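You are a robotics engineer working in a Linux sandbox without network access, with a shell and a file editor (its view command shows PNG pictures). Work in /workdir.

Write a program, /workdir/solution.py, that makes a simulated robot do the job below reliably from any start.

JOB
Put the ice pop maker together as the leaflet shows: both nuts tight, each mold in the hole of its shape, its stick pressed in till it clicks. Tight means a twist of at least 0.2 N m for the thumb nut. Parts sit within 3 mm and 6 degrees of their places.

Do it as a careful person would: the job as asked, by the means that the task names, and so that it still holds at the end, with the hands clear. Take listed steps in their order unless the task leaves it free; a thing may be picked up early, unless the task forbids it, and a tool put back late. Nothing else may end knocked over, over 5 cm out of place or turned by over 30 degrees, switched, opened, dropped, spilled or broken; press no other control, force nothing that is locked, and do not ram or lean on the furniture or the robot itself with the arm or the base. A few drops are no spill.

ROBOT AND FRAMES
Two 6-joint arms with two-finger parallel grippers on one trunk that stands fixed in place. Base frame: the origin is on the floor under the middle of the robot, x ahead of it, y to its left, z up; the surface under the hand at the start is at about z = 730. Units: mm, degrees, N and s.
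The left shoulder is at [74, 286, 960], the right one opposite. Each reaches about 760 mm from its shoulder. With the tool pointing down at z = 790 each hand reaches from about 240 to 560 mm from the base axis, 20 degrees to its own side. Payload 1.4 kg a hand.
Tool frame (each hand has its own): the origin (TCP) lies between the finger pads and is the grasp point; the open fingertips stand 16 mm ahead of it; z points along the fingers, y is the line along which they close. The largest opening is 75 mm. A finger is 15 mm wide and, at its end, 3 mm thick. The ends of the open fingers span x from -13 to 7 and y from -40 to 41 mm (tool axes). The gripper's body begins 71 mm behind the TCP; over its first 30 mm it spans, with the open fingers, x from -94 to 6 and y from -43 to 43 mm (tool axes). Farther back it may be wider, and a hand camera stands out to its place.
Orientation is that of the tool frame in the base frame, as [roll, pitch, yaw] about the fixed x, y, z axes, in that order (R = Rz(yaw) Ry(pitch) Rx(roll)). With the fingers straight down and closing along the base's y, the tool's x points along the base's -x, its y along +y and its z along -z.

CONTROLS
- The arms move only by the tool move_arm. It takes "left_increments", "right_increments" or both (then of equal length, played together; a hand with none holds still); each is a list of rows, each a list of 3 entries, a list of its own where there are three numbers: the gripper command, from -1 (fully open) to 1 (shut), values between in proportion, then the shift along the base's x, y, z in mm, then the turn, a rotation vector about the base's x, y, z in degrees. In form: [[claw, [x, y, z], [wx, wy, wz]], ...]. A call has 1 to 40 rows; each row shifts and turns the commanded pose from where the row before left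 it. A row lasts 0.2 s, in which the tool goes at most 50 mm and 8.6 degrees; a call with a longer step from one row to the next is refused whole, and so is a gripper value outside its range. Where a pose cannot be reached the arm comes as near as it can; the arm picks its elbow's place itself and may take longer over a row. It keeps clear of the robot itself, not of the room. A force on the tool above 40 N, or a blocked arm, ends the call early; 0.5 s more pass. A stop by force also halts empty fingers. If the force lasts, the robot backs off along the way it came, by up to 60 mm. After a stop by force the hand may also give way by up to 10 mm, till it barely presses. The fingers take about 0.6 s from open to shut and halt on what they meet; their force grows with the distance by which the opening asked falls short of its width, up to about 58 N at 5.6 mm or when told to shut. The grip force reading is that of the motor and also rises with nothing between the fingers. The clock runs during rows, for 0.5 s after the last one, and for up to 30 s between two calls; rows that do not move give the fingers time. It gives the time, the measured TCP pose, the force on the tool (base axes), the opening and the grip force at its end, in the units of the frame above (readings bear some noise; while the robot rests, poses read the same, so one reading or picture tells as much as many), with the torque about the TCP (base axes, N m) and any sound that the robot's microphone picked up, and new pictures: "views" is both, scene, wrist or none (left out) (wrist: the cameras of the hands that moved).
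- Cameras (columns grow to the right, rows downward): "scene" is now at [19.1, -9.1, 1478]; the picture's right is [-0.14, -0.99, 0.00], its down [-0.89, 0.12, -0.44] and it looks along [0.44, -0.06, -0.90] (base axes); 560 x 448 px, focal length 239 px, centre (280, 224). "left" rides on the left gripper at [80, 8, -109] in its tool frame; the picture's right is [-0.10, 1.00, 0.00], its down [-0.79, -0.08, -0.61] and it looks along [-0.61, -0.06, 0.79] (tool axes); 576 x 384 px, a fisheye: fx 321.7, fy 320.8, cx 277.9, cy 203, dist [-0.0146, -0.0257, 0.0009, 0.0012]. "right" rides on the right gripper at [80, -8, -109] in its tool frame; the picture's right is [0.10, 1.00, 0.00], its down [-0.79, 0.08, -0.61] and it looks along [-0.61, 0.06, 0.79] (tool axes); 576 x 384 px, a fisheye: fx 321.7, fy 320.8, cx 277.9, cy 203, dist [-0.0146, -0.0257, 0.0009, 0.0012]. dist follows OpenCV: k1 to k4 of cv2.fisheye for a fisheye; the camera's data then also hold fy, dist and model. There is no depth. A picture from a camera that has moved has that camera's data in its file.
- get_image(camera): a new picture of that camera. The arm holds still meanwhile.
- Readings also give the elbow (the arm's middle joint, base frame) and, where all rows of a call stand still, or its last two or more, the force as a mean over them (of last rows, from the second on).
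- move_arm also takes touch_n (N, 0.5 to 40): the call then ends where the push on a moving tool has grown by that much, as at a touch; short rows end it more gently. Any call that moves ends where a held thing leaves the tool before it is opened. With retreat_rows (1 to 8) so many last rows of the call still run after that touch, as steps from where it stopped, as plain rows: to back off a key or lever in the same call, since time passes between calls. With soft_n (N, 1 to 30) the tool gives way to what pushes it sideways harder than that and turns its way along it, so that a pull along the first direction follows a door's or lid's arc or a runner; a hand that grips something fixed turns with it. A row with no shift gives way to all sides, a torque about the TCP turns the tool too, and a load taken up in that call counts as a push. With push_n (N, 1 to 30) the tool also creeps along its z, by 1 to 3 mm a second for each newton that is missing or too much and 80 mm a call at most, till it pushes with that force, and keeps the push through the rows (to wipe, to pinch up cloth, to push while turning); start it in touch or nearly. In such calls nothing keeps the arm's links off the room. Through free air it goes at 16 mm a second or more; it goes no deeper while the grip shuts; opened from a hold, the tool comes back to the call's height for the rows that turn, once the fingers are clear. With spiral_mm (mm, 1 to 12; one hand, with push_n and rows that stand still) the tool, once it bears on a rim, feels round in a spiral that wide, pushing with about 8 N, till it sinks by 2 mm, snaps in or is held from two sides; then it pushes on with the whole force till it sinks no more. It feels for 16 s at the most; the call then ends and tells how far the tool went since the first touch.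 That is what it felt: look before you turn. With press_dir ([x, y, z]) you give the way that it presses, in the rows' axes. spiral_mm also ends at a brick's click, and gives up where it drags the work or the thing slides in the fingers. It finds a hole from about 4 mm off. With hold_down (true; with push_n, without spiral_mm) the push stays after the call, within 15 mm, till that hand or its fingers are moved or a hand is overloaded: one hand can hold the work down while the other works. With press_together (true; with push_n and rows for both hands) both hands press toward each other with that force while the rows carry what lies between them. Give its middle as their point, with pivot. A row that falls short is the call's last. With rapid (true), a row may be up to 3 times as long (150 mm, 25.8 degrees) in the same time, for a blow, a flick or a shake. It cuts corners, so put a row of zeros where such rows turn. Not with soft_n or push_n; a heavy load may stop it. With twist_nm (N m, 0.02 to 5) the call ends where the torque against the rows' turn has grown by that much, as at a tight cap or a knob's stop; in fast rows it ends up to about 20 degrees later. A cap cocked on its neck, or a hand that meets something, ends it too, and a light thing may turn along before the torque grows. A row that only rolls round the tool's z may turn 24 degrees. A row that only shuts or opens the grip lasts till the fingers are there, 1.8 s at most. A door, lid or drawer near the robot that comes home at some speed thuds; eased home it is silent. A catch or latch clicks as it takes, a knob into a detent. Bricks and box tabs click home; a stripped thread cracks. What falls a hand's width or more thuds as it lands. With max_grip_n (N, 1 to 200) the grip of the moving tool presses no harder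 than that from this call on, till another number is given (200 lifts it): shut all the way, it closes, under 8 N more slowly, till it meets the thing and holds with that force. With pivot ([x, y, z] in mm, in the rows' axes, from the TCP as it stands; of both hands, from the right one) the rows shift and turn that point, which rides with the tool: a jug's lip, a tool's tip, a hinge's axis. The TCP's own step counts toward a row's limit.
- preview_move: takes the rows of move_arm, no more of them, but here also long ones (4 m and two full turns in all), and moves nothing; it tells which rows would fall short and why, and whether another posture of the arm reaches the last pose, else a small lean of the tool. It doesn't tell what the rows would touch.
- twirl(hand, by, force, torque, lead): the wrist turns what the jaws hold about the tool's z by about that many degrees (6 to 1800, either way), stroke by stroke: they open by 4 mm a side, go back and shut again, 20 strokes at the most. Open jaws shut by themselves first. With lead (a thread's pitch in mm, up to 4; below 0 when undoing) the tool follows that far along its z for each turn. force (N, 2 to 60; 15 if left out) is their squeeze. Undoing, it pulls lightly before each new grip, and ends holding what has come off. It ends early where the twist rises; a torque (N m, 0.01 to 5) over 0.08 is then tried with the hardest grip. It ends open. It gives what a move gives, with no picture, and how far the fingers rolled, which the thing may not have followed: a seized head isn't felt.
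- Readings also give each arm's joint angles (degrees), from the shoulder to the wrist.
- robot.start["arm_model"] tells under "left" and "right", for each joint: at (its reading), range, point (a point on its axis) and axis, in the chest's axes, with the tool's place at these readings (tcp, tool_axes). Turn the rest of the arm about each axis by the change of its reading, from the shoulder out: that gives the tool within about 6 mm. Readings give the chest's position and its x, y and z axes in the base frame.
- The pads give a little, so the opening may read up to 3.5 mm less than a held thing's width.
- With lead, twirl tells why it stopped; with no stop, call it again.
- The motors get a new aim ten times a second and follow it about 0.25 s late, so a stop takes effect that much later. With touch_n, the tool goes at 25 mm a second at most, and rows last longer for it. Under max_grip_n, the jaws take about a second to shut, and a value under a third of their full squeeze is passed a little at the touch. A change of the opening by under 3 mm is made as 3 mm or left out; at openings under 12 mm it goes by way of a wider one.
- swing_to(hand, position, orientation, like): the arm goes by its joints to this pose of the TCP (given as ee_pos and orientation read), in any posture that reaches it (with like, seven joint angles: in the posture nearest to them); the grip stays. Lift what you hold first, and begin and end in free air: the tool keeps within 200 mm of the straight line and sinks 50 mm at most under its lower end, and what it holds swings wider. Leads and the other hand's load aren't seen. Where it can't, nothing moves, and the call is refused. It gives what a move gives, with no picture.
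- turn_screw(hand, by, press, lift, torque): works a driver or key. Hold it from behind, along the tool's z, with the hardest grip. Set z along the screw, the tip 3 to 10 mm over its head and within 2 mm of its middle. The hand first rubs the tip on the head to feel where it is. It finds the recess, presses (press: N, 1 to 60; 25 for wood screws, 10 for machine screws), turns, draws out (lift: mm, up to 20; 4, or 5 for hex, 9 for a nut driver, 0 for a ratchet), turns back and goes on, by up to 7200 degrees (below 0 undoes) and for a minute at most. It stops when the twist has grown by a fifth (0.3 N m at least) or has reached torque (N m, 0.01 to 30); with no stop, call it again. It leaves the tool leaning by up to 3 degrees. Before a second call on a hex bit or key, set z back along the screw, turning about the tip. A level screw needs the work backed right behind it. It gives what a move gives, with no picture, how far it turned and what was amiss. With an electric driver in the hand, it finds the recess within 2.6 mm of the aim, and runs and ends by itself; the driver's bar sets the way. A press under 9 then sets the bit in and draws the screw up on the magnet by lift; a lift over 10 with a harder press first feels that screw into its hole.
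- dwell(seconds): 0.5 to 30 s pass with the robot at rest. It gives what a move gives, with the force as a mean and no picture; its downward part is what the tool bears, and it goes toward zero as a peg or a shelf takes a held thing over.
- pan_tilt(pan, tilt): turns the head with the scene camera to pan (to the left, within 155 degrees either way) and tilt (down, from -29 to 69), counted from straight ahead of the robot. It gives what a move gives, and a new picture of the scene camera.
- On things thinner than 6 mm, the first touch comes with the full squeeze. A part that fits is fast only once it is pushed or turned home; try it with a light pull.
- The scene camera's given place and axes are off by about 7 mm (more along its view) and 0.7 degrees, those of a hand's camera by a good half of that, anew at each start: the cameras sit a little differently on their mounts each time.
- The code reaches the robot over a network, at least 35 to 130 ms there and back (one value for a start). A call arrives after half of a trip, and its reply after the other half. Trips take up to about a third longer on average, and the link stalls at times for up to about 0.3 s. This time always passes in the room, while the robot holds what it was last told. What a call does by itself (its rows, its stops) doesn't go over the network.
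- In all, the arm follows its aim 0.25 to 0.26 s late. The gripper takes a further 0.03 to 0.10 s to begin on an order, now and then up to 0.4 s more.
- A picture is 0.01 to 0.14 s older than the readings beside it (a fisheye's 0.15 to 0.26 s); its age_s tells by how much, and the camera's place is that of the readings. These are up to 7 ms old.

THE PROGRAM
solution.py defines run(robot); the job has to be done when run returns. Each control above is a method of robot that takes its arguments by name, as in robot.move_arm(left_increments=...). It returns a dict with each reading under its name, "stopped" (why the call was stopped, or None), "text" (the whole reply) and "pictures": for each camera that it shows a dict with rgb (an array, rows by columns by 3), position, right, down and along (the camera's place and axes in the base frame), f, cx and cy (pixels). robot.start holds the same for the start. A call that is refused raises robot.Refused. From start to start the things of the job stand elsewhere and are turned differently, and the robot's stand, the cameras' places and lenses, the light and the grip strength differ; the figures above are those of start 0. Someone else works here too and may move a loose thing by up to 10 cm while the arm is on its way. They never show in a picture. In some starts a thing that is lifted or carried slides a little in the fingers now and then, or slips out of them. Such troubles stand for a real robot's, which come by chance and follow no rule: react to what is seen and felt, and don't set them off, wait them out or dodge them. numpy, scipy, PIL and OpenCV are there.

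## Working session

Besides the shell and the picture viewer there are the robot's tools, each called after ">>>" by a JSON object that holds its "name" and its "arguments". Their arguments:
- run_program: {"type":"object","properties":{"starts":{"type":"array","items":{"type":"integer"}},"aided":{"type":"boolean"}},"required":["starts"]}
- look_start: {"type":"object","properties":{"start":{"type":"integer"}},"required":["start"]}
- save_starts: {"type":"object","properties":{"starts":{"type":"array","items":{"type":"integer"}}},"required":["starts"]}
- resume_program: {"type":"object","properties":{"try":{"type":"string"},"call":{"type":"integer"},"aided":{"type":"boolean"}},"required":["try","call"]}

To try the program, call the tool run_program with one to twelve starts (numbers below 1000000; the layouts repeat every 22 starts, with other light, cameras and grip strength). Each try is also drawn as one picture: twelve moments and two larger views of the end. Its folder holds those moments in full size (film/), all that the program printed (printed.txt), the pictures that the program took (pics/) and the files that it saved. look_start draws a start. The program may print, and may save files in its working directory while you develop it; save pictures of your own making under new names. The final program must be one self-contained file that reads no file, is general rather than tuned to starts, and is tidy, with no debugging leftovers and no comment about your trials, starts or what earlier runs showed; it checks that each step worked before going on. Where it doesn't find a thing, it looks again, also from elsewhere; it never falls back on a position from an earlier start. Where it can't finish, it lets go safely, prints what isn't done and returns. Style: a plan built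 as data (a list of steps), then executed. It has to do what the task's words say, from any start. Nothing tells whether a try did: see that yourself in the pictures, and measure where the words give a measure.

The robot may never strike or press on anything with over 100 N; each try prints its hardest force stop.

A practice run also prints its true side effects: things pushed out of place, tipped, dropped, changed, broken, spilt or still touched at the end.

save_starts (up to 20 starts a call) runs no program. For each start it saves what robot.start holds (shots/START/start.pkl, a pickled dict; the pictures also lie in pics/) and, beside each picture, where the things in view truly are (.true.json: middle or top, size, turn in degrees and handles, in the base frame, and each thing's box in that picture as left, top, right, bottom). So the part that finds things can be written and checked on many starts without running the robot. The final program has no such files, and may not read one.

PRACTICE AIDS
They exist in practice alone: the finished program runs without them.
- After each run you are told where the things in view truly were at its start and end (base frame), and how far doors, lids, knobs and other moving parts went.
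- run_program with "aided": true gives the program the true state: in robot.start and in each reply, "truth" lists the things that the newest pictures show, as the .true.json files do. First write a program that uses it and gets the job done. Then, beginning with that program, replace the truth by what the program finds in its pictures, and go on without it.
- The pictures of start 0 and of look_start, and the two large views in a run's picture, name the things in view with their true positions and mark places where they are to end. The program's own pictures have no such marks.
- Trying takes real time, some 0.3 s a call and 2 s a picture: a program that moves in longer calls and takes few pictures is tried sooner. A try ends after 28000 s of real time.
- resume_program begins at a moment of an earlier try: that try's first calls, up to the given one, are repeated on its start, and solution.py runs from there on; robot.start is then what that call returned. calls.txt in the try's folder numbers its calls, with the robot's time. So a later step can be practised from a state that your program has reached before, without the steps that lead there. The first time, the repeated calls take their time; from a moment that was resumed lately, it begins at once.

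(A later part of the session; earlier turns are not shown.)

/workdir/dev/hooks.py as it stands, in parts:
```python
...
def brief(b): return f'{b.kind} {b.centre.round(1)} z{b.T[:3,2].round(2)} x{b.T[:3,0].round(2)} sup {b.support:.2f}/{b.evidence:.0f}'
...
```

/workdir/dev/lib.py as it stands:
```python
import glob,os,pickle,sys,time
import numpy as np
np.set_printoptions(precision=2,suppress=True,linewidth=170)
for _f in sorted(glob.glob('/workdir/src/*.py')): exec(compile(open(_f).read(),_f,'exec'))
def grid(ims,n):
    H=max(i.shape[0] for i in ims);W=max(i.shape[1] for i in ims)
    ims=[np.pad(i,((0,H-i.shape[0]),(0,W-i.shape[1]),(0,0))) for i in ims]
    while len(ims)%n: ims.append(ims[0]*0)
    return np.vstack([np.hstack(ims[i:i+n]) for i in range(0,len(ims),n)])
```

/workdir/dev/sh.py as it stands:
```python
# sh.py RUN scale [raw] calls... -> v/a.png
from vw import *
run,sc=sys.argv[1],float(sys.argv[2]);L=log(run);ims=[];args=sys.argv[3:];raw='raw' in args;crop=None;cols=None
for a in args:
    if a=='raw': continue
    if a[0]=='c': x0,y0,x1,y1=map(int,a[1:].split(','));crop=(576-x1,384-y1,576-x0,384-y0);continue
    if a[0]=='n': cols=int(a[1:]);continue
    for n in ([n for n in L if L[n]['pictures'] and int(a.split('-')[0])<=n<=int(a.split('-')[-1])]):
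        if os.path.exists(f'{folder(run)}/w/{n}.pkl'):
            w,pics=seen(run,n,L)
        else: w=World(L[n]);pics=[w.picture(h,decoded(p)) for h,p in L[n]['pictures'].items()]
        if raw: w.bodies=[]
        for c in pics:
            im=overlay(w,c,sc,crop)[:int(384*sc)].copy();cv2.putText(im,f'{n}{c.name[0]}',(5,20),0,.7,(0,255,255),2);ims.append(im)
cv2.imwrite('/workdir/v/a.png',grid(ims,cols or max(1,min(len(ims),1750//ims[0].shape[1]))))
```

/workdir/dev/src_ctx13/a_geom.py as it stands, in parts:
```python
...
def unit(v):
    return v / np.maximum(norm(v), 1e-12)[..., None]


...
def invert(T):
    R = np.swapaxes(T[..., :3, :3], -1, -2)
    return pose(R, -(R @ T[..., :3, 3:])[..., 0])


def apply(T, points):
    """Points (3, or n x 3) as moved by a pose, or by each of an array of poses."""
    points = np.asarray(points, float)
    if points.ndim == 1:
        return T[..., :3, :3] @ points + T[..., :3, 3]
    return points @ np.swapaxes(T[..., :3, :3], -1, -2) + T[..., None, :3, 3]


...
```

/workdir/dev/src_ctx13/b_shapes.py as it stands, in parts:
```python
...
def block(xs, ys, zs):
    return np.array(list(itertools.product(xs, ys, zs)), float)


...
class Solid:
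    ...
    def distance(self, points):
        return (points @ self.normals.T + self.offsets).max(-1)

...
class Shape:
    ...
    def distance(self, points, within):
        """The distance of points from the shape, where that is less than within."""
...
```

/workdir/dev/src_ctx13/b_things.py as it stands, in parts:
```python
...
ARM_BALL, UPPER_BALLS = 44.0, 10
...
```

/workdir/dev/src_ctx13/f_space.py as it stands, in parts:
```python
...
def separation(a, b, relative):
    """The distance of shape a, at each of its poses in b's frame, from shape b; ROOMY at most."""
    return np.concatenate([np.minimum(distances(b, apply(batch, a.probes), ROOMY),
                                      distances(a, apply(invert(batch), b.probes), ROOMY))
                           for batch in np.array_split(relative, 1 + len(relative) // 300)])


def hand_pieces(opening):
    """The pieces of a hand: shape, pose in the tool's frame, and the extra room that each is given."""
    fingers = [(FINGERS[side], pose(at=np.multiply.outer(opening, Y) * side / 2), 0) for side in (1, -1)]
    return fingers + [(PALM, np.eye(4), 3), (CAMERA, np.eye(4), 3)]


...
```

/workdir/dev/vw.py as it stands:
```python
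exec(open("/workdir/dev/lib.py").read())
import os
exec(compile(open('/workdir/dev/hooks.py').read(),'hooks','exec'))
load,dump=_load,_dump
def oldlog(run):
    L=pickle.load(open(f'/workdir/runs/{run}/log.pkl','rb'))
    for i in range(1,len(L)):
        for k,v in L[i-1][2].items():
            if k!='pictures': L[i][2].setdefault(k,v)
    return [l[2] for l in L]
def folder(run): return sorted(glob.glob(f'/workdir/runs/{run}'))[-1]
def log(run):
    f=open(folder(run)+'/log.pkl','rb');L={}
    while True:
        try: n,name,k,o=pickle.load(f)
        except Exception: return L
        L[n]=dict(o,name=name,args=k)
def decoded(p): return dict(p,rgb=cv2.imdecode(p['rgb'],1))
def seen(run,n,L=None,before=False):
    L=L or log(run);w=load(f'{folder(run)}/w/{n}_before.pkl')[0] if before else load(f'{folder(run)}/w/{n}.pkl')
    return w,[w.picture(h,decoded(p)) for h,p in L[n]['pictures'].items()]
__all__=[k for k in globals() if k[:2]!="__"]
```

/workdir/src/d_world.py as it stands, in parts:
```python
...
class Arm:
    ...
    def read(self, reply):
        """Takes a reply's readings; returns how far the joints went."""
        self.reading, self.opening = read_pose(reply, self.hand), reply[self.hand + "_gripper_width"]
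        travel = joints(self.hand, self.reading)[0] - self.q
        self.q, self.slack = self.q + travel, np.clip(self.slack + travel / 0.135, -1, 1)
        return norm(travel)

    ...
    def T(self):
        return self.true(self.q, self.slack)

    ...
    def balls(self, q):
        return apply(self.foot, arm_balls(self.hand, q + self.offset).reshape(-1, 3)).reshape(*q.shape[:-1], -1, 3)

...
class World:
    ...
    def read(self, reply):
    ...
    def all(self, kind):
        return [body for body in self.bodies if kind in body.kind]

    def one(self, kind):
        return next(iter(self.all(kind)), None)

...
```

```bash
cd /workdir; cat src/i_grasps.py; cat src/j_planner.py
```

```text
# ------------------------------------------------------------------ grasps, and the choice among them

AJAR, STAND_OFF = 9.0, 55.0
BRUSHING = -1.2  # The least room with which things get past each other, for the arms are soft.
STIFFNESS = np.array([1.4, 1.4, 1.4, 0.175, 0.175, 0.175])  # Of the joints, in N m a degree.


def grasp_sites(kind):
    """Where a thing can be pinched: the point, the line of closing, the width there, and a cost."""
    form = kind.split()[0]
    around = [rot(Z, a) @ X for a in range(0, 180, 30)]
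    if form in FORMS:
        length, width = FORMS[form][1:3]
        sides = [(axis, length) for axis in around] if form == "round" else [(X, length), (Y, width)]
    if kind == "base":
        return [((end * STUD_X, y, 32), X, 21, abs(y) / 40) for end in (1, -1) for y in (-20, 0, 20)]
    if kind == "rack":
        return [((x + along, -80, 17.5), Y, 22.5, abs(along) / 40) for x in (0, 95) for along in (-20, 0, 20)]
    if kind == "stand":
        return [((0, y, z), X, 12, abs(y) / 30 + (56 - z) / 60) for y in (-17, 0, 17) for z in (56, 36, 12)] + [
            ((0, 0, z), Y, 56, 0.8 + (58 - z) / 60) for z in (58, 35, 12)]
    if kind == "plate":
        return [((0, 0, z), axis, width, cost + (z - 14) / 4) for z in (14, 16)
                for axis, width, cost in ((Y, 12, 0), (X, 48, 1))]
    if kind == "nut":
        return [((0, 0, z), axis, 25, cost) for z, cost in ((11, 0), (14, 0.6), (7, 1.2)) for axis in around] + [
            ((0, 0, NUT_TOP / 2), Z, NUT_TOP, 1.5)]
    if family(kind) == "mold":
        lip = 88.5 if form == "round" else 87.5  # Fingertips that graze a round collar squeeze the mold out.
        return [((0, 0, z), axis, size - 9.2 * max(1 - z / COLLAR, 0), cost) for axis, size in sides
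                for z, cost in ((lip, 0), (lip + 1.5, 0.4), (55, 0.6), (25, 0.8))]
    return ([((0, 0, z), Y, 11, cost) for z, cost in ((82, 0), (91, 0.2), (100, 0.6))] + [((0, 0, 98), X, 21, 1.2)]
            + [((0, 0, z), axis, width, cost + (40 - z) / 40) for z in (2, 10, 24, 40)
               for axis, width, cost in ((Y, 3, 0.4), (X, 10, 0.6))]
            + [((0, 0, CAP + 2), axis, size + 4, 1.0) for axis, size in sides[::3 if form == "round" else 1]])


def backed(poses, distance):
    """Tool poses drawn back along the fingers."""
    return poses @ pose(at=-distance * Z)


class Grasps:
    """Poses of the tool in a thing's frame, with the width between the fingers and a cost for each."""

    def __init__(self, poses, widths, costs):
        self.poses, self.widths, self.costs = poses, np.asarray(widths, float), np.asarray(costs, float)

    def __getitem__(self, which):
        return Grasps(self.poses[which], self.widths[which], self.costs[which])


@functools.lru_cache(maxsize=None)
def grasps_of(kind):
    poses, widths, costs = [], [], []
    for point, axis, width, cost in grasp_sites(kind):
        for side, lean in itertools.product((1, -1), range(0, 360, 15)):
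            along = rot(axis, lean) @ (X if axis[2] else -Z)
            R = np.c_[np.cross(side * axis, along), side * axis, along]
            poses.append(pose(R, point - R @ PAD))
            widths.append(width)
            costs.append(cost)
    every, thing = Grasps(np.array(poses), widths, costs), [(SHAPES[kind], np.eye(4))]
    every = every[hand_room(every.poses, every.widths + 4, thing) > 0.9]
    for distance in (8, 18, 30, 45):
        every = every[hand_room(backed(every.poses, distance), every.widths + AJAR + 5, thing) > 1.5]
    for astray in (2.5, 4.5):
        rooms = [hand_room(every.poses @ pose(at=astray * way), every.widths + 4, thing)
                 for way in rot(Y, (-90, -45, 0, 45, 90)) @ Z]
        every.costs += 0.6 * (np.min(rooms, 0) < 0.5)
    return every


def sharing(kind, T, width):
    """The room that each grasp of a thing has beside a hand that holds it with its tool at T."""
    every = grasps_of(kind)
    holder = [(shape, T @ local) for shape, local, _ in hand_pieces(width + AJAR)]
    room = hand_room(every.poses, every.widths + AJAR, holder)
    for distance in (20, STAND_OFF):
        i = np.flatnonzero(room > 2)
        if len(i):
            leaving = [(shape, backed(T, distance) @ local) for shape, local, _ in hand_pieces(width + AJAR)]
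            room[i] = np.min([room[i], hand_room(backed(every.poses[i], distance), every.widths[i] + AJAR, holder),
                              hand_room(every.poses[i], every.widths[i], leaving)], 0)
    return room


def hardship(space, stages, openings):
    """The cost of each of some ways of the tool, given as its poses at each stage; infinite if it is barred."""
    slack = np.min([space.arm.solve(poses)[1] for poses in stages], 0)
    room = np.where(slack > 4, ROOMY, BRUSHING)
    for poses in stages:
        i = np.flatnonzero(room > BRUSHING)
        if len(i):
            room[i] = np.minimum(room[i], space.room(poses[i], openings[i]))
    costs = 2 * ramp(slack, 18, 4) ** 2 + 0.3 * ramp(slack, 45, 10) + 4 * ramp(room, 6, 1) ** 2
    return np.where(room > BRUSHING, costs + 6 * ramp(room, 1, BRUSHING), np.inf)


def straining(hand, aims, force):
    """The joint angles to aim at for the fingertips, blocked at some poses, to push with a force."""
    q = joints(hand, aims)[0]
    T, points, axes = links(hand, q)
    return q + np.cross(axes, apply(T, FINGERTIP)[..., None, :] - points) @ force / 1000 / STIFFNESS


def yielding(hand, poses, force):
    """The cost of pushing with a force at each of some poses, by how far the joints give; infinite if too far."""
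    strained = straining(hand, poses, force)
    return np.where(joints(hand, links(hand, strained)[0])[1] > 3, norm(strained - joints(hand, poses)[0]) / 15, np.inf)


def best_of(costs, poses, count):
    """The cheapest few of some grasps that are not much alike."""
    costs, chosen = costs.copy(), []
    while len(chosen) < count and np.isfinite(costs.min()):
        chosen.append(costs.argmin())
        costs[norm((poses - poses[chosen[-1]])[:, :3].reshape(-1, 12) / np.tile((1, 1, 1, 50), 3)) < 0.6] += 0.7
        costs[chosen[-1]] = np.inf
    return chosen
# ------------------------------------------------------------------ planning a part's way

# A hand's hold on a part: the tool's pose in the part's frame, the width between the fingers, its cost, the
# shifts by which the part leaves its place, and the tool's pose and opening before the fingers shut, if askew.
Hold = collections.namedtuple("Hold", "hand T width cost exit askew", defaults=[None, None])
# Where a part goes with a hold: to its "seat", onto a "shelf" to be taken anew, "over" to the other hand,
# or along the table by a "nudge".
Leg = collections.namedtuple("Leg", "cost hold to T next", defaults=[None])
# A part's seat: the thing that has it, the part's poses there, the heights over them at which the part has to
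# get past a rim (each with its play), the tool's greatest angle from the upright, the hands that may do it,
# and the force that it takes.
Seat = collections.namedtuple("Seat", "parent poses gates lean hands force", defaults=[HANDS, 0])
REGRASP, HARD, DEAR = 3.0, 8.0, 12.0  # Costs.
PUSHING = 6.0  # The opening with which the fingertips push.
ASKEW = np.array([2, 4, 2, 22, 8, 22, 8.0])
RESTS = {"stick": (104, 116), "mold": (0, 83, 180), "stand": (0, 90), "nut": (0, 90, 180), "plate": (0,)}


def along(shifts, step):
    """Shifts at most a step apart along a way from zero through the given shifts."""
    corners = np.vstack([np.zeros(3), shifts])
    return np.vstack([np.linspace(a, b, 1 + max(1, math.ceil(norm(b - a) / step)))[1:]
                      for a, b in zip(corners, corners[1:])])


@contextlib.contextmanager
def imagined(bodies, by):
    """Has some things lie shifted for a while."""
    poses = [body.T for body in bodies]
    for body in bodies:
        body.T = shifted(body.T, by)
    try:
        yield
    finally:
        for body, T in zip(bodies, poses):
            body.T = T


def cheapest(*legs):
    return min(filter(None, legs), key=lambda leg: leg.cost, default=None)


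class Planner:
    """Finds the holds by which a part gets from where it is to a seat; whim varies the choice."""

    def __init__(self, world, body, whim=0.0, without=()):
        every = grasps_of(body.kind)
        self.every = Grasps(every.poses, every.widths, every.costs + whim * CHANCE.random(len(every.costs)))
        self.world, self.body, self.whim, self.sharing = world, body, whim, {}
        self.spaces = {hand: Space(world, hand, [body, *without], alone=True) for hand in HANDS}

    def free(self, poses):
        return self.spaces["left"].piece_room(self.body.shape, poses)

    def exits(self):
        """Ways by which the part gets clear of what is around it, with their costs; straight up comes first."""
        T, nut = self.body.T, self.body.kind == "nut"
        heights, up = np.arange(5, 125, 5.0), T[:3, 2] if 0.85 < T[2, 2] < 0.97 and not nut else Z
        room = self.free(shifted(T, heights[:, None] * up))
        socketed = T[:3, 2] @ up > 0.97 and room[0] < (BRUSHING if nut else 2.5)
        if socketed or room.min() > BRUSHING:
            clear = np.flatnonzero((np.minimum.accumulate(room[::-1])[::-1] >= min(room.max(), 12) - 2) & (heights > 20))
            yield (0 if socketed else 2 * ramp(room[1:].min(), 7, 0)), [heights[clear[0] if len(clear) else -1] * up]
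        if not socketed:
            yield from self.detours()

    def detours(self):
        """The shortest free ways, on a lattice of shifts, by which the part gets out to various sides and up."""
        across, lifts = np.arange(-154, 155, 7.0), np.array([-7, -3, 1, 5, 8, 11, 14, 18, 24, 31, 38, 45, 52, 59.0])
        shifts, arm = block(across, across, lifts), self.body.arm
        room, start = self.free(shifted(self.body.T, shifts)), norm(shifts).argmin()
        if arm:
            i = np.flatnonzero(room > min(BRUSHING, room[start]) - 1)
            room[i] = np.minimum(room[i], self.spaces[arm.hand].room(shifted(arm.T, shifts[i])))
        pairs = cKDTree(block(*map(range, map(len, (across, across, lifts))))).query_pairs(1.8, output_type="ndarray")
        pairs = pairs[room[pairs].min(1) > min(BRUSHING, room[start] - 0.3)]
        toil = 1 + 2.5 * ramp(room, 5, -1) + 2.5 * ramp(room, 12, 2) * (room < shifts[:, 2] - 2) + 25 * ramp(room, 0.5, -2)
        lengths = norm(shifts[pairs[:, 0]] - shifts[pairs[:, 1]]) * toil[pairs].mean(1)
        graph = coo_matrix((lengths / 150, pairs.T), (len(shifts),) * 2)
        costs, before = dijkstra(graph, False, start, return_predecessors=True)
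        costs[(shifts[:, 2] < lifts[-1]) | (room < 6)] = np.inf
        while costs.min() < 10:
            way = [costs.argmin()]
            while way[-1] != start:
                way.append(before[way[-1]])
            yield costs.min(), list(shifts[way[::-1]])
            costs[norm(shifts - shifts[way[0]]) < 20 + 0.3 * norm(shifts[way[0], :2])] = np.inf

    def takings(self, hand, grasps, openings, exits):
        """The cost of taking the part with each of some grasps, and the way out that goes with it."""
        space, poses = self.spaces[hand], self.body.T @ grasps.poses
        reaching = hardship(space, [backed(poses, distance) for distance in (0, 15, 32, STAND_OFF)], openings)
        i, costs = np.flatnonzero(np.isfinite(reaching)), np.full((len(exits), len(poses)), np.inf)
        for k, (cost, way) in enumerate(exits if len(i) else ()):
            leaving = hardship(space, [shifted(poses[i], by) for by in along(way, 22)], grasps.widths[i])
            costs[k, i] = cost + np.maximum(reaching[i], leaving) + grasps.costs[i] + 0.4 * (1 + poses[i, 2, 2])
        return costs.min(0), [exits[k][1] for k in costs.argmin(0)]

    def askew(self, index, changes):
        """Grasps that are shifted and turned about the pads, and opened wider, by shares of ASKEW."""
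        every, changes = self.every[index], changes * ASKEW
        R = Rotation.from_rotvec(changes[:, 3:6], degrees=True).as_matrix()
        poses = every.poses @ pose(R, PAD + changes[:, :3] - R @ PAD)
        openings = np.minimum(every.widths + 13 + changes[:, 6], FULL_OPEN)
        return Grasps(poses, every.widths, every.costs + 1 + norm(changes[:, 3:6:2]) / 15), openings

    def squeezes(self, hand, exits):
        """Holds for a cramped place: the fingers come in askew, and turn the part as they shut."""
        space, body = self.spaces[hand], self.body
        itself = [(body.shape, np.eye(4))]
        index = np.repeat(np.flatnonzero(space.arm.solve(body.T @ self.every.poses)[1] > -12), 12)
        changes = CHANCE.uniform(-1, 1, (len(index), 7))
        for kept, scale in ((120, 0.5), (60, 0.4), (40, 0.3), (30, 0.25), (20, 0.2), (20, 0.12), (12, 0.08), (12, 0)):
            if not len(index):
                return []
            grasps, openings = self.askew(index, changes)
            room = np.minimum(space.arm.solve(body.T @ grasps.poses)[1] - 3, 5)
            for distance in (0, 18, STAND_OFF):
                i = np.flatnonzero(room > -12)
                if len(i):
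                    poses = backed(grasps.poses[i], distance)
                    room[i] = np.min([room[i], hand_room(poses, openings[i], itself) - 1,
                                      space.room(body.T @ poses, openings[i])], 0)
            best = np.argsort(grasps.costs / 2 - room)
            best = best[np.sort(np.unique(index[best], return_index=True)[1])][:kept]
            best = np.repeat(best[room[best] > (-12 if scale else BRUSHING)], 16 if scale else 1)
            steps = CHANCE.normal(size=(len(best), 7)) * scale * (np.arange(len(best)) % 16 > 0)[:, None]
            index, changes = index[best], np.clip(changes[best] + steps, -1, 1)
        if not len(index):
            return []
        grasps, openings = self.askew(index, changes)
        costs, ways = self.takings(hand, grasps, openings, exits)
        square = self.every[index]
        return [Hold(hand, square.poses[i], square.widths[i], costs[i], ways[i], (grasps.poses[i], openings[i]))
                for i in best_of(costs, grasps.poses, 6)]

    def seatings(self, hand, grasps, seat):
        """The cost of seating the part with each of some grasps, and the best of the seat's poses for each."""
        poses = (seat.parent.T @ seat.poses)[:, None] @ grasps.poses
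        lean = np.arccos((-poses[..., 2, 2]).clip(-1, 1)) / RAD
        costs, which = np.full(lean.shape, np.inf), np.nonzero((lean < seat.lean) & (hand in seat.hands))
        if len(which[0]):
            poses = poses[which]
            stages = [poses, backed(poses, 20), backed(poses, 45)]
            stages += [shifted(poses, by) for by in along([(seat.gates[0][0] + 15) * Z], 30)]
            openings = grasps.widths[which[1]] + AJAR
            costs[which] = hardship(self.spaces[hand], stages, openings) + (lean[which] / 45) ** 2
            costs[which] += yielding(hand, poses, -seat.force * Z) if seat.force else 0
        return costs.min(0) + grasps.costs, seat.poses[costs.argmin(0)]

    def holds(self, hand, costs, count, exits=None):
        every = self.every
        return [Hold(hand, every.poses[i], every.widths[i], costs[i], exits and exits[i])
                for i in best_of(costs, every.poses, count)]

    def first_holds(self, exits, seat=None):
        """The best holds for taking the part, and the best of those that suit the seat as well."""
        holds, every = [], self.every
        if not exits:
            return holds
        for hand in HANDS:
            costs, ways = self.takings(hand, every, every.widths + AJAR, exits)
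            holds += self.holds(hand, costs, 10, ways)
            i = np.flatnonzero(np.isfinite(costs))
            if seat and len(i):
                both = costs[i] + self.seatings(hand, every[i], seat)[0]
                holds += [Hold(hand, every.poses[k], every.widths[k], costs[k], ways[k])
                          for k in i[best_of(both, every.poses[i], 1)]]
        if min([hold.cost for hold in holds] + [9]) > exits[0][0] + 2.5:
            holds += [hold for hand in HANDS for hold in self.squeezes(hand, exits)]
        return holds

    def crowding(self, hold):
        """The cost of each grasp while another hand has this hold."""
        key = hold.T.tobytes()
        if key not in self.sharing:
            room = sharing(self.body.kind, hold.T, hold.width)
            self.sharing[key] = np.where(room > 3, 3 * ramp(room, 16, 3) ** 2, np.inf)
        return self.sharing[key]

    def meeting(self, giver, taker):
        """A pose of the part in the air at which two hands can both hold it."""
        R, near = Rotation.random(5000, CHANCE).as_matrix(), max(self.world.table[0, 0] + 60, 310)
        spots = CHANCE.uniform((near, -130, 880), (max(near + 90, 470), 130, 1060), (len(R), 3))
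        poses = pose(R, spots - R @ self.body.shape.centre)
        slack = np.min([self.world.arms[hold.hand].solve(backed(poses @ hold.T, distance))[1]
                        for hold in (giver, taker) for distance in (0, STAND_OFF)], 0)
        order = np.argsort(poses[:, 2, 3] / 100 + 3 * ramp(slack, 30, 8) + 99 * (slack < 8))[:60]
        poses = poses[order[slack[order] > 8]]
        for hold, distance in itertools.product((giver, taker), (0, STAND_OFF)):
            if len(poses):
                load = (self.body.shape, invert(hold.T)) if distance == 0 else None
                poses = poses[self.spaces[hold.hand].room(backed(poses @ hold.T, distance), hold.width + 20, load) > 20]
        for T in poses[:12]:
            arms = [self.world.arms[hold.hand] for hold in (giver, taker)]
            space = Space(self.world, taker.hand, self.world.bodies, alone=True)
            space.add_arm(arms[0], T @ giver.T, giver.width + AJAR)
            ends = np.array([backed(T @ taker.T, distance) for distance in (0, STAND_OFF)])
            balls = [arm.balls(arm.solve(T @ hold.T)[0]) for arm, hold in zip(arms, (giver, taker))]
            if space.room(ends, taker.width + AJAR).min() > 2 and cdist(*balls).min() > 2 * ARM_BALL + 25:
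                return T
        return None

    @functools.lru_cache(maxsize=4)
    def shelves(self, leans):
        """Poses at which the part can rest free on the table, a board or the rack; without leans, as it is held."""
        world, shape = self.world, self.body.shape
        rack, board, plate = (world.one(kind) for kind in ("rack", "board", "plate"))
        areas = [(rack.T, (-150, 150), (200, 500), 0), (board.T, (-120, -115), (120, 115), BOARD_TOP),
                 (rack.T, (-120, -110), (120, 110), BOARD_TOP)]
        if shape.radius < 20:
            areas += [(rack.T, (-95, -5), (95, 110), RACK_TOP)]
            areas += [(plate.T, (x - 15, -4), (x + 15, 4), PLATE_TOP) for x in (-70, 70) if plate]
        spots = np.vstack([apply(T, CHANCE.uniform((*low, z), (*high, z), (300, 3))) for T, low, high, z in areas])
        spots = spots[(cdist(spots, apply(rack.T, RACK_HOLES)).min(1) > 16) & (spots[:, 0] > world.table[0, 0] + 40)]
        R = self.body.T[:3, :3]
        if leans:
            R = rot(Y, CHANCE.choice(leans, len(spots))) @ rot(Z, 90 * CHANCE.integers(4, size=len(spots)))
        R = rot(Z, CHANCE.uniform(0, 360, len(spots))) @ R
        poses = pose(R, spots - (R @ shape.centre) * (1, 1, 0) - (R[:, 2] @ shape.corners.T).min(1)[:, None] * Z)
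        poses = poses[self.free(shifted(poses, 15 * Z)) > 13.5]
        return poses[(self.free(shifted(poses, 30 * Z)) > 25) & (self.free(shifted(poses, 90 * Z)) > 25)]

    def shelf(self, *holds, leans=(0,)):
        """A pose at which the part can be put down with one hold and taken up with the next."""
        poses, costs = self.shelves(leans), 0
        for hold in holds:
            if len(poses):
                tools = poses @ hold.T
                stages = [tools, backed(tools, 25), backed(tools, STAND_OFF), shifted(tools, 40 * Z)]
                own = hardship(self.spaces[hold.hand], stages, np.full(len(poses), hold.width + 20))
                poses, costs = poses[np.isfinite(own)], (costs + own)[np.isfinite(own)]
        return poses[costs.argmin()] if len(poses) else None

    def resting_place(self, hold):
        """A pose at which the part can be put down with a hold: upright if it may be, else as it may lie."""
        rests = RESTS[family(self.body.kind)]
        places = (self.shelf(hold, leans=leans) for leans in (rests[:1], rests, ()))
        return next((T for T in places if T is not None), None)

    def chains(self, firsts, seat):
        """Orders of holds that may lead to the seat: cost, holds, and how each passes to the next."""
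        every, stands = self.every, family(self.body.kind) in ("mold", "nut")
        floor = Shape("wood", [slab(900, 900, -50, 0)], step=900)
        seating = {hand: self.seatings(hand, every, seat)[0] for hand in HANDS}
        lasts = [hold for hand in HANDS for hold in self.holds(hand, seating[hand], 8)]
        for first in firsts:
            taker = OTHER[first.hand]
            for last in self.holds(taker, seating[taker] + self.crowding(first), 4):
                yield first.cost + REGRASP + last.cost, (first, last), "over"
            upright = stands and hand_room(first.T[None], first.width + AJAR, [(floor, np.eye(4))])[0] > 1.5
            for last in lasts:
                if upright:
                    yield first.cost + REGRASP - 0.5 + last.cost, (first, last), "shelf"
                if last.hand == first.hand:
                    for middle in self.holds(taker, every.costs + self.crowding(first) + self.crowding(last), 2):
                        yield first.cost + 2 * REGRASP + middle.cost + last.cost, (first, middle, last), "over"

    def held(self):
        arm = self.body.arm
        return Hold(arm.hand, invert(self.body.grip), arm.opening, 0.0, None)

    def way_out(self):
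        """The best shifts by which the part, as it is held, gets clear of what is around it; None if there are none."""
        hold, least, best = self.held(), np.inf, None
        for cost, way in itertools.islice(self.exits(), 10):
            poses = shifted(self.body.T @ hold.T, along(way, 15))
            cost += hardship(self.spaces[hold.hand], poses[:, None], np.array([hold.width]))[0]
            if cost < least:
                least, best = cost, way
            if least < 1:
                break
        return best

    def leg(self, seat):
        """The next leg of the part's way to the seat, from where it lies or with the hold that it is in."""
        if self.body.arm:
            return self.best_leg([self.held()], seat)
        exits = self.exits()
        tried = list(itertools.islice(exits, 1))
        leg = self.best_leg(self.first_holds(tried, seat), seat)
        if not leg or leg.hold.cost > 7:
            firsts = self.first_holds(tried + list(itertools.islice(exits, 10)), seat)
            leg = cheapest(leg, self.best_leg(firsts, seat)) or self.aside(firsts)
        if not leg or leg.hold.cost > 9:
            leg = cheapest(leg, self.nudge())
        return leg

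    def least_cost(self):
        """What it costs to take the part at all."""
        exits, costs = self.exits(), [np.inf]
        for count in (1, 10):
            if min(costs) > 6:
                costs += [hold.cost for hold in self.first_holds(list(itertools.islice(exits, count)))]
        return min(costs)

    def aside(self, firsts):
        """A leg that only takes the part out of a cramped place, to where it lies more in the open."""
        for hold in sorted(firsts, key=lambda hold: hold.cost)[:3]:
            T = self.resting_place(hold)
            if T is not None:
                return Leg(hold.cost + DEAR, hold, "shelf", T)
        return None

    def prospect(self, by):
        """What it would cost to take the part straight up, if it lay shifted by so much."""
        with imagined([self.body], by):
            costs = [self.takings(hand, self.every, self.every.widths + AJAR, [(0, [45 * Z])])[0].min() for hand in HANDS]
            return min(*costs, DEAR) + 6 * ramp(self.free(shifted(self.body.T, along([90 * Z], 15))).min(), 3, -3)

    def pushes(self, by, count=4000):
        """For each hand that can, the best pose from which its fingertips push the part along by so much."""
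        body, way = self.body, unit(by)
        points, normals, _ = body.shape.skin(400)
        points, middle = apply(body.T, points), apply(body.T, points.mean(0))
        aside = abs((points - middle) @ np.cross(Z, way))
        rear = np.flatnonzero((normals @ body.T[:3, :3].T @ way < -0.6) & (points[:, 2] < middle[2] + 4) & (aside < 15))
        if len(rear):
            i, R = CHANCE.choice(rear, count), Rotation.random(count, CHANCE).as_matrix()
            R = np.where(R[:, 2:, 2:] > 0, R * (-1, 1, -1), R)
            poses = pose(R, points[i] - CHANCE.uniform(7, 13, (count, 1)) * way - R @ FINGERTIP)
            for hand, space in self.spaces.items():
                k = np.flatnonzero(np.minimum(space.arm.solve(poses)[1], space.arm.solve(shifted(poses, by))[1]) > 4)
                for stage in (poses, backed(poses, 15), backed(poses, 35)):
                    k = k[hand_room(stage[k], PUSHING, [(body.shape, body.T)]) > 2.5] if len(k) else k
                if len(k):
                    stages = [poses[k], *(shifted(poses[k], step) for step in along([by + 5 * way], 20))]
                    stages += [backed(end, distance) for end in (stages[0], stages[-1]) for distance in (20, STAND_OFF)]
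                    costs = hardship(space, stages, np.full(len(k), PUSHING)) + aside[i[k]] / 5
                    if np.isfinite(costs.min()):
                        yield Hold(hand, invert(body.T) @ poses[k[costs.argmin()]], PUSHING, costs.min(), [by + 5 * way])

    def nudge(self):
        """A leg that pushes a part, which no hand can take, along the table to a better place."""
        goals, edge = [], self.world.table[0, 0] + 10 + self.body.shape.radius
        least = min(BRUSHING, self.free(shifted(self.body.T, 2 * Z)[None])[0] - 0.3)
        for way, length in itertools.product(rot(Z, range(0, 360, 15)) @ X, (25, 50, 80)):
            steps = along([length * way], 8)
            safe = way[0] > -0.01 or self.body.centre[0] + length * way[0] > edge
            if safe and self.free(shifted(self.body.T, steps + 2 * Z)).min() > least:
                goals.append((self.prospect(length * way) + length / 60 + self.whim * CHANCE.random(), length * way))
        legs = (Leg(DEAR - 2 + cost + hold.cost, hold, "nudge", None)
                for cost, by in sorted(goals, key=lambda goal: goal[0]) for hold in self.pushes(by))
        return cheapest(*itertools.islice(legs, 6))

    def best_leg(self, firsts, seat):
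        cost, leg = np.inf, None
        for hand in seat.hands:
            own = [hold for hold in firsts if hold.hand == hand]
            if own:
                grasps = Grasps(np.array([hold.T for hold in own]), *zip(*(hold[2:4] for hold in own)))
                costs, poses = self.seatings(hand, grasps, seat)
                if costs.min() < cost:
                    cost = costs.min()
                    leg = Leg(cost, own[costs.argmin()], "seat", poses[costs.argmin()])
        if not firsts or cost < min(hold.cost for hold in firsts) + REGRASP:
            return leg
        for total, holds, how in sorted(self.chains(firsts, seat), key=lambda chain: chain[0])[:40]:
            if total > cost:
                break
            stations = [(self.meeting if how == "over" else self.shelf)(*pair) for pair in zip(holds, holds[1:])]
            if all(T is not None for T in stations):
                return Leg(total, holds[0], how, stations[0], holds[1])
        return leg
```

```bash
cd /workdir/dev; export OMP_NUM_THREADS=1 OPENBLAS_NUM_THREADS=1; cat > t110.py <<'EOF'
from vw import *
run='040_start65';L=log(run);w=load(f'{folder(run)}/w/223.pkl');arm=w.arms['right']
pl=w.one('plate');print(brief(pl))
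for n in range(223,231):
    w.read(L[n]);T=arm.T
    s=f'{n} T {T[:3,3].round()} z {T[:3,2].round(2)} x {T[:3,0].round(2)} q {arm.q.round()}'
    for b in [pl,w.one('rack')]+w.all('stick')+w.all('nut'):
        d=[separation(p,b.shape,(invert(b.T)@T@l)[None])[0] for p,l,e in hand_pieces(arm.opening)]
        bb=b.shape.distance(apply(invert(b.T),arm.balls(arm.q)),100)-ARM_BALL
        if min(min(d),bb.min())<15: s+=f'\n    {b.kind} {np.round(d,1)} ball {bb.argmin()} {bb.min():.1f} at {apply(invert(b.T),arm.balls(arm.q)[bb.argmin()]).round()}'
    print(s)
w.read(L[224]);print(arm.balls(arm.q)[10:].round())
EOF
python3 t110.py
```

```text
plate [ 417.5 -100.4  831.2] z[-0.01  0.    1.  ] x[ 0.08 -1.    0.  ] sup 0.92/37
223 T [ 236. -260.  797.] z [-0.21 -0.59 -0.78] x [-0.45 -0.65  0.61] q [ 32.  39. 120.  57. 110. -23.]
    plate [30.  22.1 11.6 30. ] ball 22 32.3 at [  23. -129.   81.]
    rack [30.  12.8 30.  30. ] ball 0 56.0 at [-334.  118.  173.]
224 T [ 235. -263.  780.] z [-0.15 -0.58 -0.8 ] x [-0.46 -0.68  0.58] q [ 32.  39. 124.  50. 111. -24.]
    rack [24.  12.2 30.  30. ] ball 0 56.0 at [-334.  118.  173.]
225 T [ 237. -265.  777.] z [-0.13 -0.58 -0.8 ] x [-0.45 -0.68  0.57] q [ 32.  39. 124.  48. 112. -25.]
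    rack [20.5 10.9 30.  30. ] ball 0 56.0 at [-334.  118.  173.]
226 T [ 237. -273.  758.] z [-0.1  -0.58 -0.81] x [-0.44 -0.7   0.56] q [ 31.  41. 127.  41. 113. -27.]
    rack [17.2  7.4 24.7 30. ] ball 0 56.0 at [-334.  118.  173.]
    nut [ 2.4 16.2 30.  30. ] ball 0 56.0 at [-160.   31.  180.]
227 T [ 220. -292.  753.] z [-0.2  -0.6  -0.77] x [-0.43 -0.65  0.62] q [ 28.  45. 127.  43. 113. -27.]
    rack [21.2  3.5  8.5 30. ] ball 0 56.0 at [-334.  118.  173.]
    nut [ 6.1  6.5 30.  30. ] ball 0 56.0 at [-160.   31.  180.]
228 T [ 221. -291.  753.] z [-0.18 -0.6  -0.78] x [-0.44 -0.66  0.61] q [ 29.  44. 128.  42. 113. -27.]
    rack [20.   3.3  9.8 30. ] ball 0 56.0 at [-334.  118.  173.]
    nut [ 5.4  7.3 30.  30. ] ball 0 56.0 at [-160.   31.  180.]
229 T [ 223. -288.  753.] z [-0.17 -0.6  -0.78] x [-0.43 -0.66  0.61] q [ 29.  44. 128.  42. 113. -27.]
    rack [19.4  3.4 10.7 30. ] ball 0 56.0 at [-334.  118.  173.]
    nut [ 6.5  8.1 30.  30. ] ball 0 56.0 at [-160.   31.  180.]
230 T [ 225. -289.  754.] z [-0.16 -0.61 -0.78] x [-0.43 -0.66  0.61] q [ 29.  44. 128.  42. 114. -27.]
    rack [10.9  4.  12.1 30. ] ball 0 56.0 at [-334.  118.  173.]
    nut [-4.1  0.2 30.  30. ] ball 0 56.0 at [-160.   31.  180.]
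[[ 201. -187. 1169.]
 [ 249. -156. 1186.]
 [ 249. -156. 1186.]
 [ 257. -150. 1153.]
 [ 266. -145. 1119.]
 [ 275. -139. 1086.]
 [ 284. -134. 1052.]
 [ 292. -128. 1019.]
 [ 301. -123.  985.]
 [ 310. -117.  952.]
 [ 310. -117.  952.]
 [ 295. -127.  920.]
 [ 280. -137.  887.]
 [ 280. -137.  887.]
 [ 247. -158.  909.]]
```

```bash
cd /workdir/dev; export OMP_NUM_THREADS=1 OPENBLAS_NUM_THREADS=1; cat > t110.py <<'EOF'
from vw import *
run='040_start65';L=log(run);w=load(f'{folder(run)}/w/223.pkl');arm=w.arms['right']
pl=w.one('plate')
for n in range(222,230):
    w.read(L[n]);T=arm.T;F=np.array(L[n]['right_wrist_force']);t=np.array(L[n]['right_torque'])
    r=np.cross(F,t)/(F@F)*1000
    print(n,F,t,'r',r.round(),'tool',(T[:3,:3].T@r).round(),'dir',(T[:3,:3].T@unit(F)).round(2),L[n]['right_joint angles'])
w.read(L[224]);T=arm.T
edge=apply(pl.T,block(np.arange(-136,137,17),(-77,77),(5,)));edge=edge[edge[:,0]<400]
print(np.c_[edge,apply(invert(T),edge)].round())
EOF
python3 t110.py; python3 sh.py 006_start0 1.0 raw n3 12 14 16 19 21 23
```

```text
222 [-1.3 -1.3  1.2] [0.   0.02 0.04] r [-16.  11.  -5.] tool [-3. 20.  1.] dir [0.99 0.16 0.04] [31.5, 38.8, 0.0, 120.0, 57.2, 110.2, -23.2]
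223 [ 0.4 -0.6  0.5] [-0.02  0.    0.03] r [-23. -29. -16.] tool [20.  9. 34.] dir [ 0.59 -0.8  -0.14] [31.5, 38.8, 0.0, 120.0, 57.2, 110.2, -23.2]
224 [0.7 0.  2. ] [ 0.   -0.02 -0.01] r [ 9.  2. -3.] tool [-7. -7.  0.] dir [ 0.4  -0.44 -0.8 ] [32.3, 39.1, 0.0, 123.8, 49.9, 111.4, -24.1]
225 [-0.7  0.5  4.8] [-0.01 -0.03  0.01] r [ 6. -2.  1.] tool [-1. -6. -1.] dir [ 0.56  0.   -0.83] [32.1, 39.2, 0.0, 124.5, 48.1, 112.2, -24.8]
226 [-1.9  2.3  5.6] [ 0.02 -0.02 -0.02] r [ 2.  2. -0.] tool [-2. -1. -1.] dir [ 0.37  0.26 -0.89] [31.3, 41.5, 0.0, 127.1, 41.4, 113.4, -27.3]
227 [1.6 4.4 8.1] [ 0.84 -0.25 -0.02] r [ 22.  78. -47.] tool [-90.  22. -15.] dir [ 0.16 -0.05 -0.99] [28.2, 44.6, 0.0, 127.5, 43.0, 113.0, -27.2]
228 [1.9 0.6 3.2] [ 0.51 -0.11 -0.2 ] r [ 16. 142. -36.] tool [-122.   55.  -60.] dir [ 0.19 -0.5  -0.85] [28.9, 44.1, 0.0, 128.1, 41.8, 113.3, -26.9]
229 [ 0.5 -1.1  0.4] [-0.01  0.04  0.01] r [-17.  -6.   6.] tool [14. 11.  2.] dir [ 0.6  -0.78  0.21] [29.4, 44.1, 0.0, 127.9, 41.9, 113.3, -27.1]
[[ 330.   29.  824. -215.   41. -220.]
 [ 331.   12.  824. -205.   32. -210.]
 [ 333.   -5.  824. -194.   24. -201.]
 [ 334.  -22.  824. -183.   15. -191.]
 [ 335.  -39.  824. -172.    6. -182.]
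 [ 337.  -56.  824. -161.   -3. -172.]
 [ 338.  -73.  824. -150.  -12. -162.]
 [ 339.  -90.  825. -139.  -21. -153.]
 [ 341. -107.  825. -129.  -30. -143.]
 [ 342. -123.  825. -118.  -38. -133.]
 [ 343. -140.  825. -107.  -47. -124.]
 [ 345. -157.  825.  -96.  -56. -114.]
 [ 346. -174.  825.  -85.  -65. -104.]
 [ 348. -191.  825.  -74.  -74.  -95.]
 [ 349. -208.  825.  -63.  -83.  -85.]
 [ 350. -225.  825.  -52.  -91.  -76.]
 [ 352. -242.  825.  -42. -100.  -66.]]Traceback (most recent call last):
  File "/workdir/dev/sh.py", line 15, in <module>
    cv2.imwrite('/workdir/v/a.png',grid(ims,cols or max(1,min(len(ims),1750//ims[0].shape[1]))))
                                   ~~~~^^^^^^^^^^^^^^^^^^^^^^^^^^^^^^^^^^^^^^^^^^^^^^^^^^^^^^^^
  File "<string>", line 6, in grid
ValueError: max() iterable argument is empty
```

View /workdir/v/a.png

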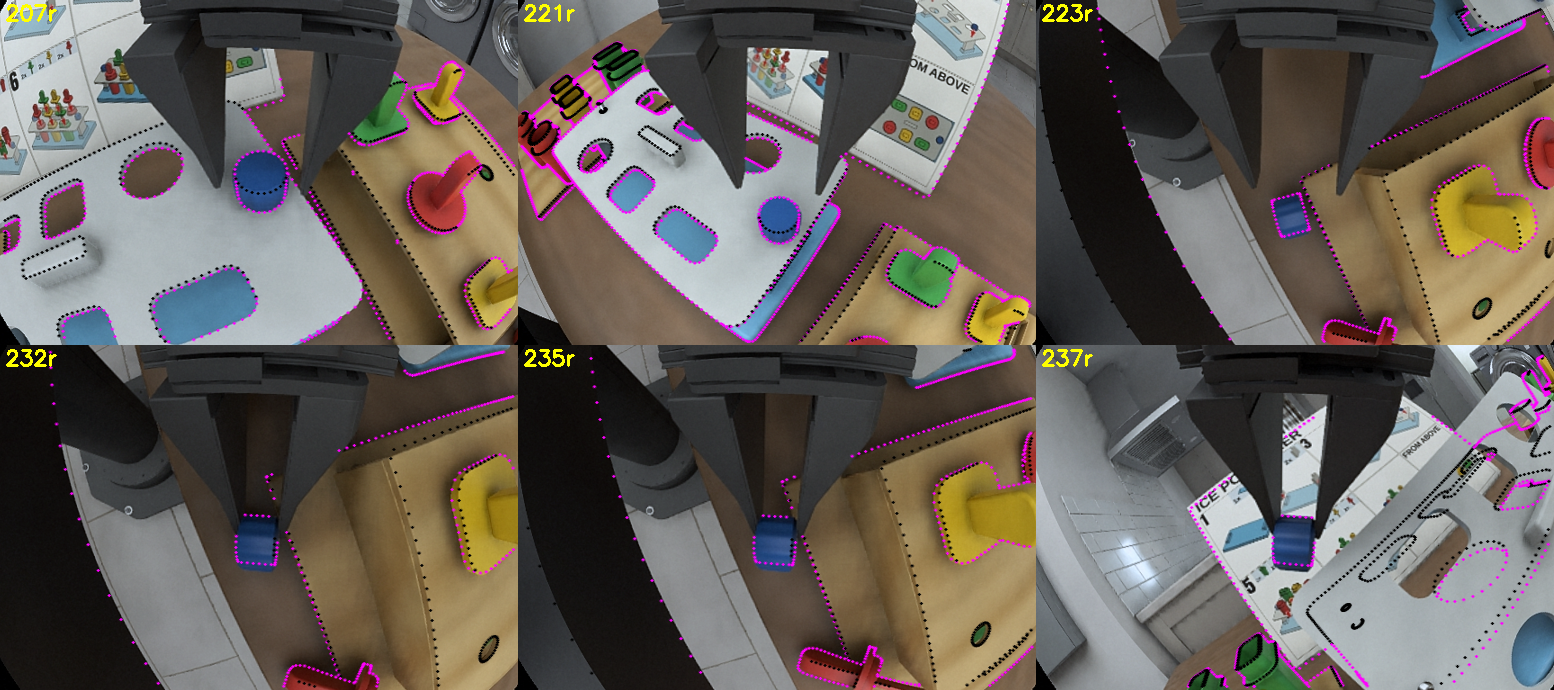

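```bash
cd /workdir; ls runs/006_start0 runs/006_start0/pics | head -40; ls runs/040_start65/film | head -20; sed -n 1,30p src/a_geom.py | grep -n "WRIST\|ARM_FOOT\|FOREARM\|RANGE"; python3 - <<'EOF'
import pickle
s=pickle.load(open('/workdir/shots/0/start.pkl','rb'));print(s['arm_model']['right'])
EOF
```

```text
runs/006_start0:
calls.txt
film.png
log.pkl
printed.txt
solution.py
00_0s.png
01_282s.png
02_715s.png
03_1167s.png
04_1367s.png
05_1671s.png
06_1771s.png
07_1933s.png
08_2037s.png
09_2285s.png
10_2357s.png
11_2429s.png
30:ARM_FOOT = {hand: np.array([60.0, -300.0 * side, 960.0]) for hand, side in SIDE.items()}
{'at': [-44.26, 24.64, 0.0, 80.29, 74.68, 90.7, -44.19], 'range': [[-148.0, 173.0], [-88.0, 118.0], [0.0, 0.0], [2.0, 175.0], [-88.0, 88.0], [2.0, 178.0], [-118.0, 118.0]], 'point': [[60.0, -300.0, -40.9], [74.3, -313.9, 0.0], [74.3, -313.9, 0.0], [153.1, -390.8, 240.0], [333.7, -566.8, 234.9], [362.4, -594.7, 161.1], [334.0, -567.6, 125.6]], 'axis': [[0.0, 0.0, 1.0], [0.698, 0.7161, 0.0], [0.0, 0.0, 0.0], [0.698, 0.7161, 0.0], [0.698, 0.7161, 0.0], [-0.7161, 0.698, -0.0069], [-0.0035, -0.0135, -0.9999]], 'slides': [False, False, False, False, False, False, False], 'tcp': [289.5, -569.3, -5.3], 'tool_axes': [[-1.0, 0.0014, 0.0035], [0.0014, 0.9999, -0.0136], [-0.0035, -0.0135, -0.9999]]}ls: cannot access 'runs/006_start0/pics': No such file or directory
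```

```bash
cd /workdir/dev; cat > t111.py <<'EOF'
import pickle,cv2,numpy as np
f=open('/workdir/runs/006_start0/log.pkl','rb');ims=[]
while True:
    try: r=pickle.load(f)
    except EOFError: break
    o=r[-1] if isinstance(r,tuple) else r
    n=r[0] if isinstance(r,tuple) else None
    for c,p in (o.get('pictures') or {}).items():
        im=p['rgb'];im=cv2.imdecode(im,1) if im.ndim<3 else im
        ims.append((n,c,im))
print([(n,c) for n,c,_ in ims])
sel=[im[::-1,::-1,::-1] for n,c,im in ims if c=='left'][-6:]
g=np.vstack([np.hstack(sel[:3]),np.hstack(sel[3:])])
g=(255*(g/255.)**.6).astype(np.uint8)
cv2.imwrite('/workdir/v/a.png',g)
EOF
python3 t111.py
```

```text
Traceback (most recent call last):
  File "/workdir/dev/t111.py", line 8, in <module>
    for c,p in (o.get('pictures') or {}).items():
                ^^^^^
AttributeError: 'list' object has no attribute 'get'
```

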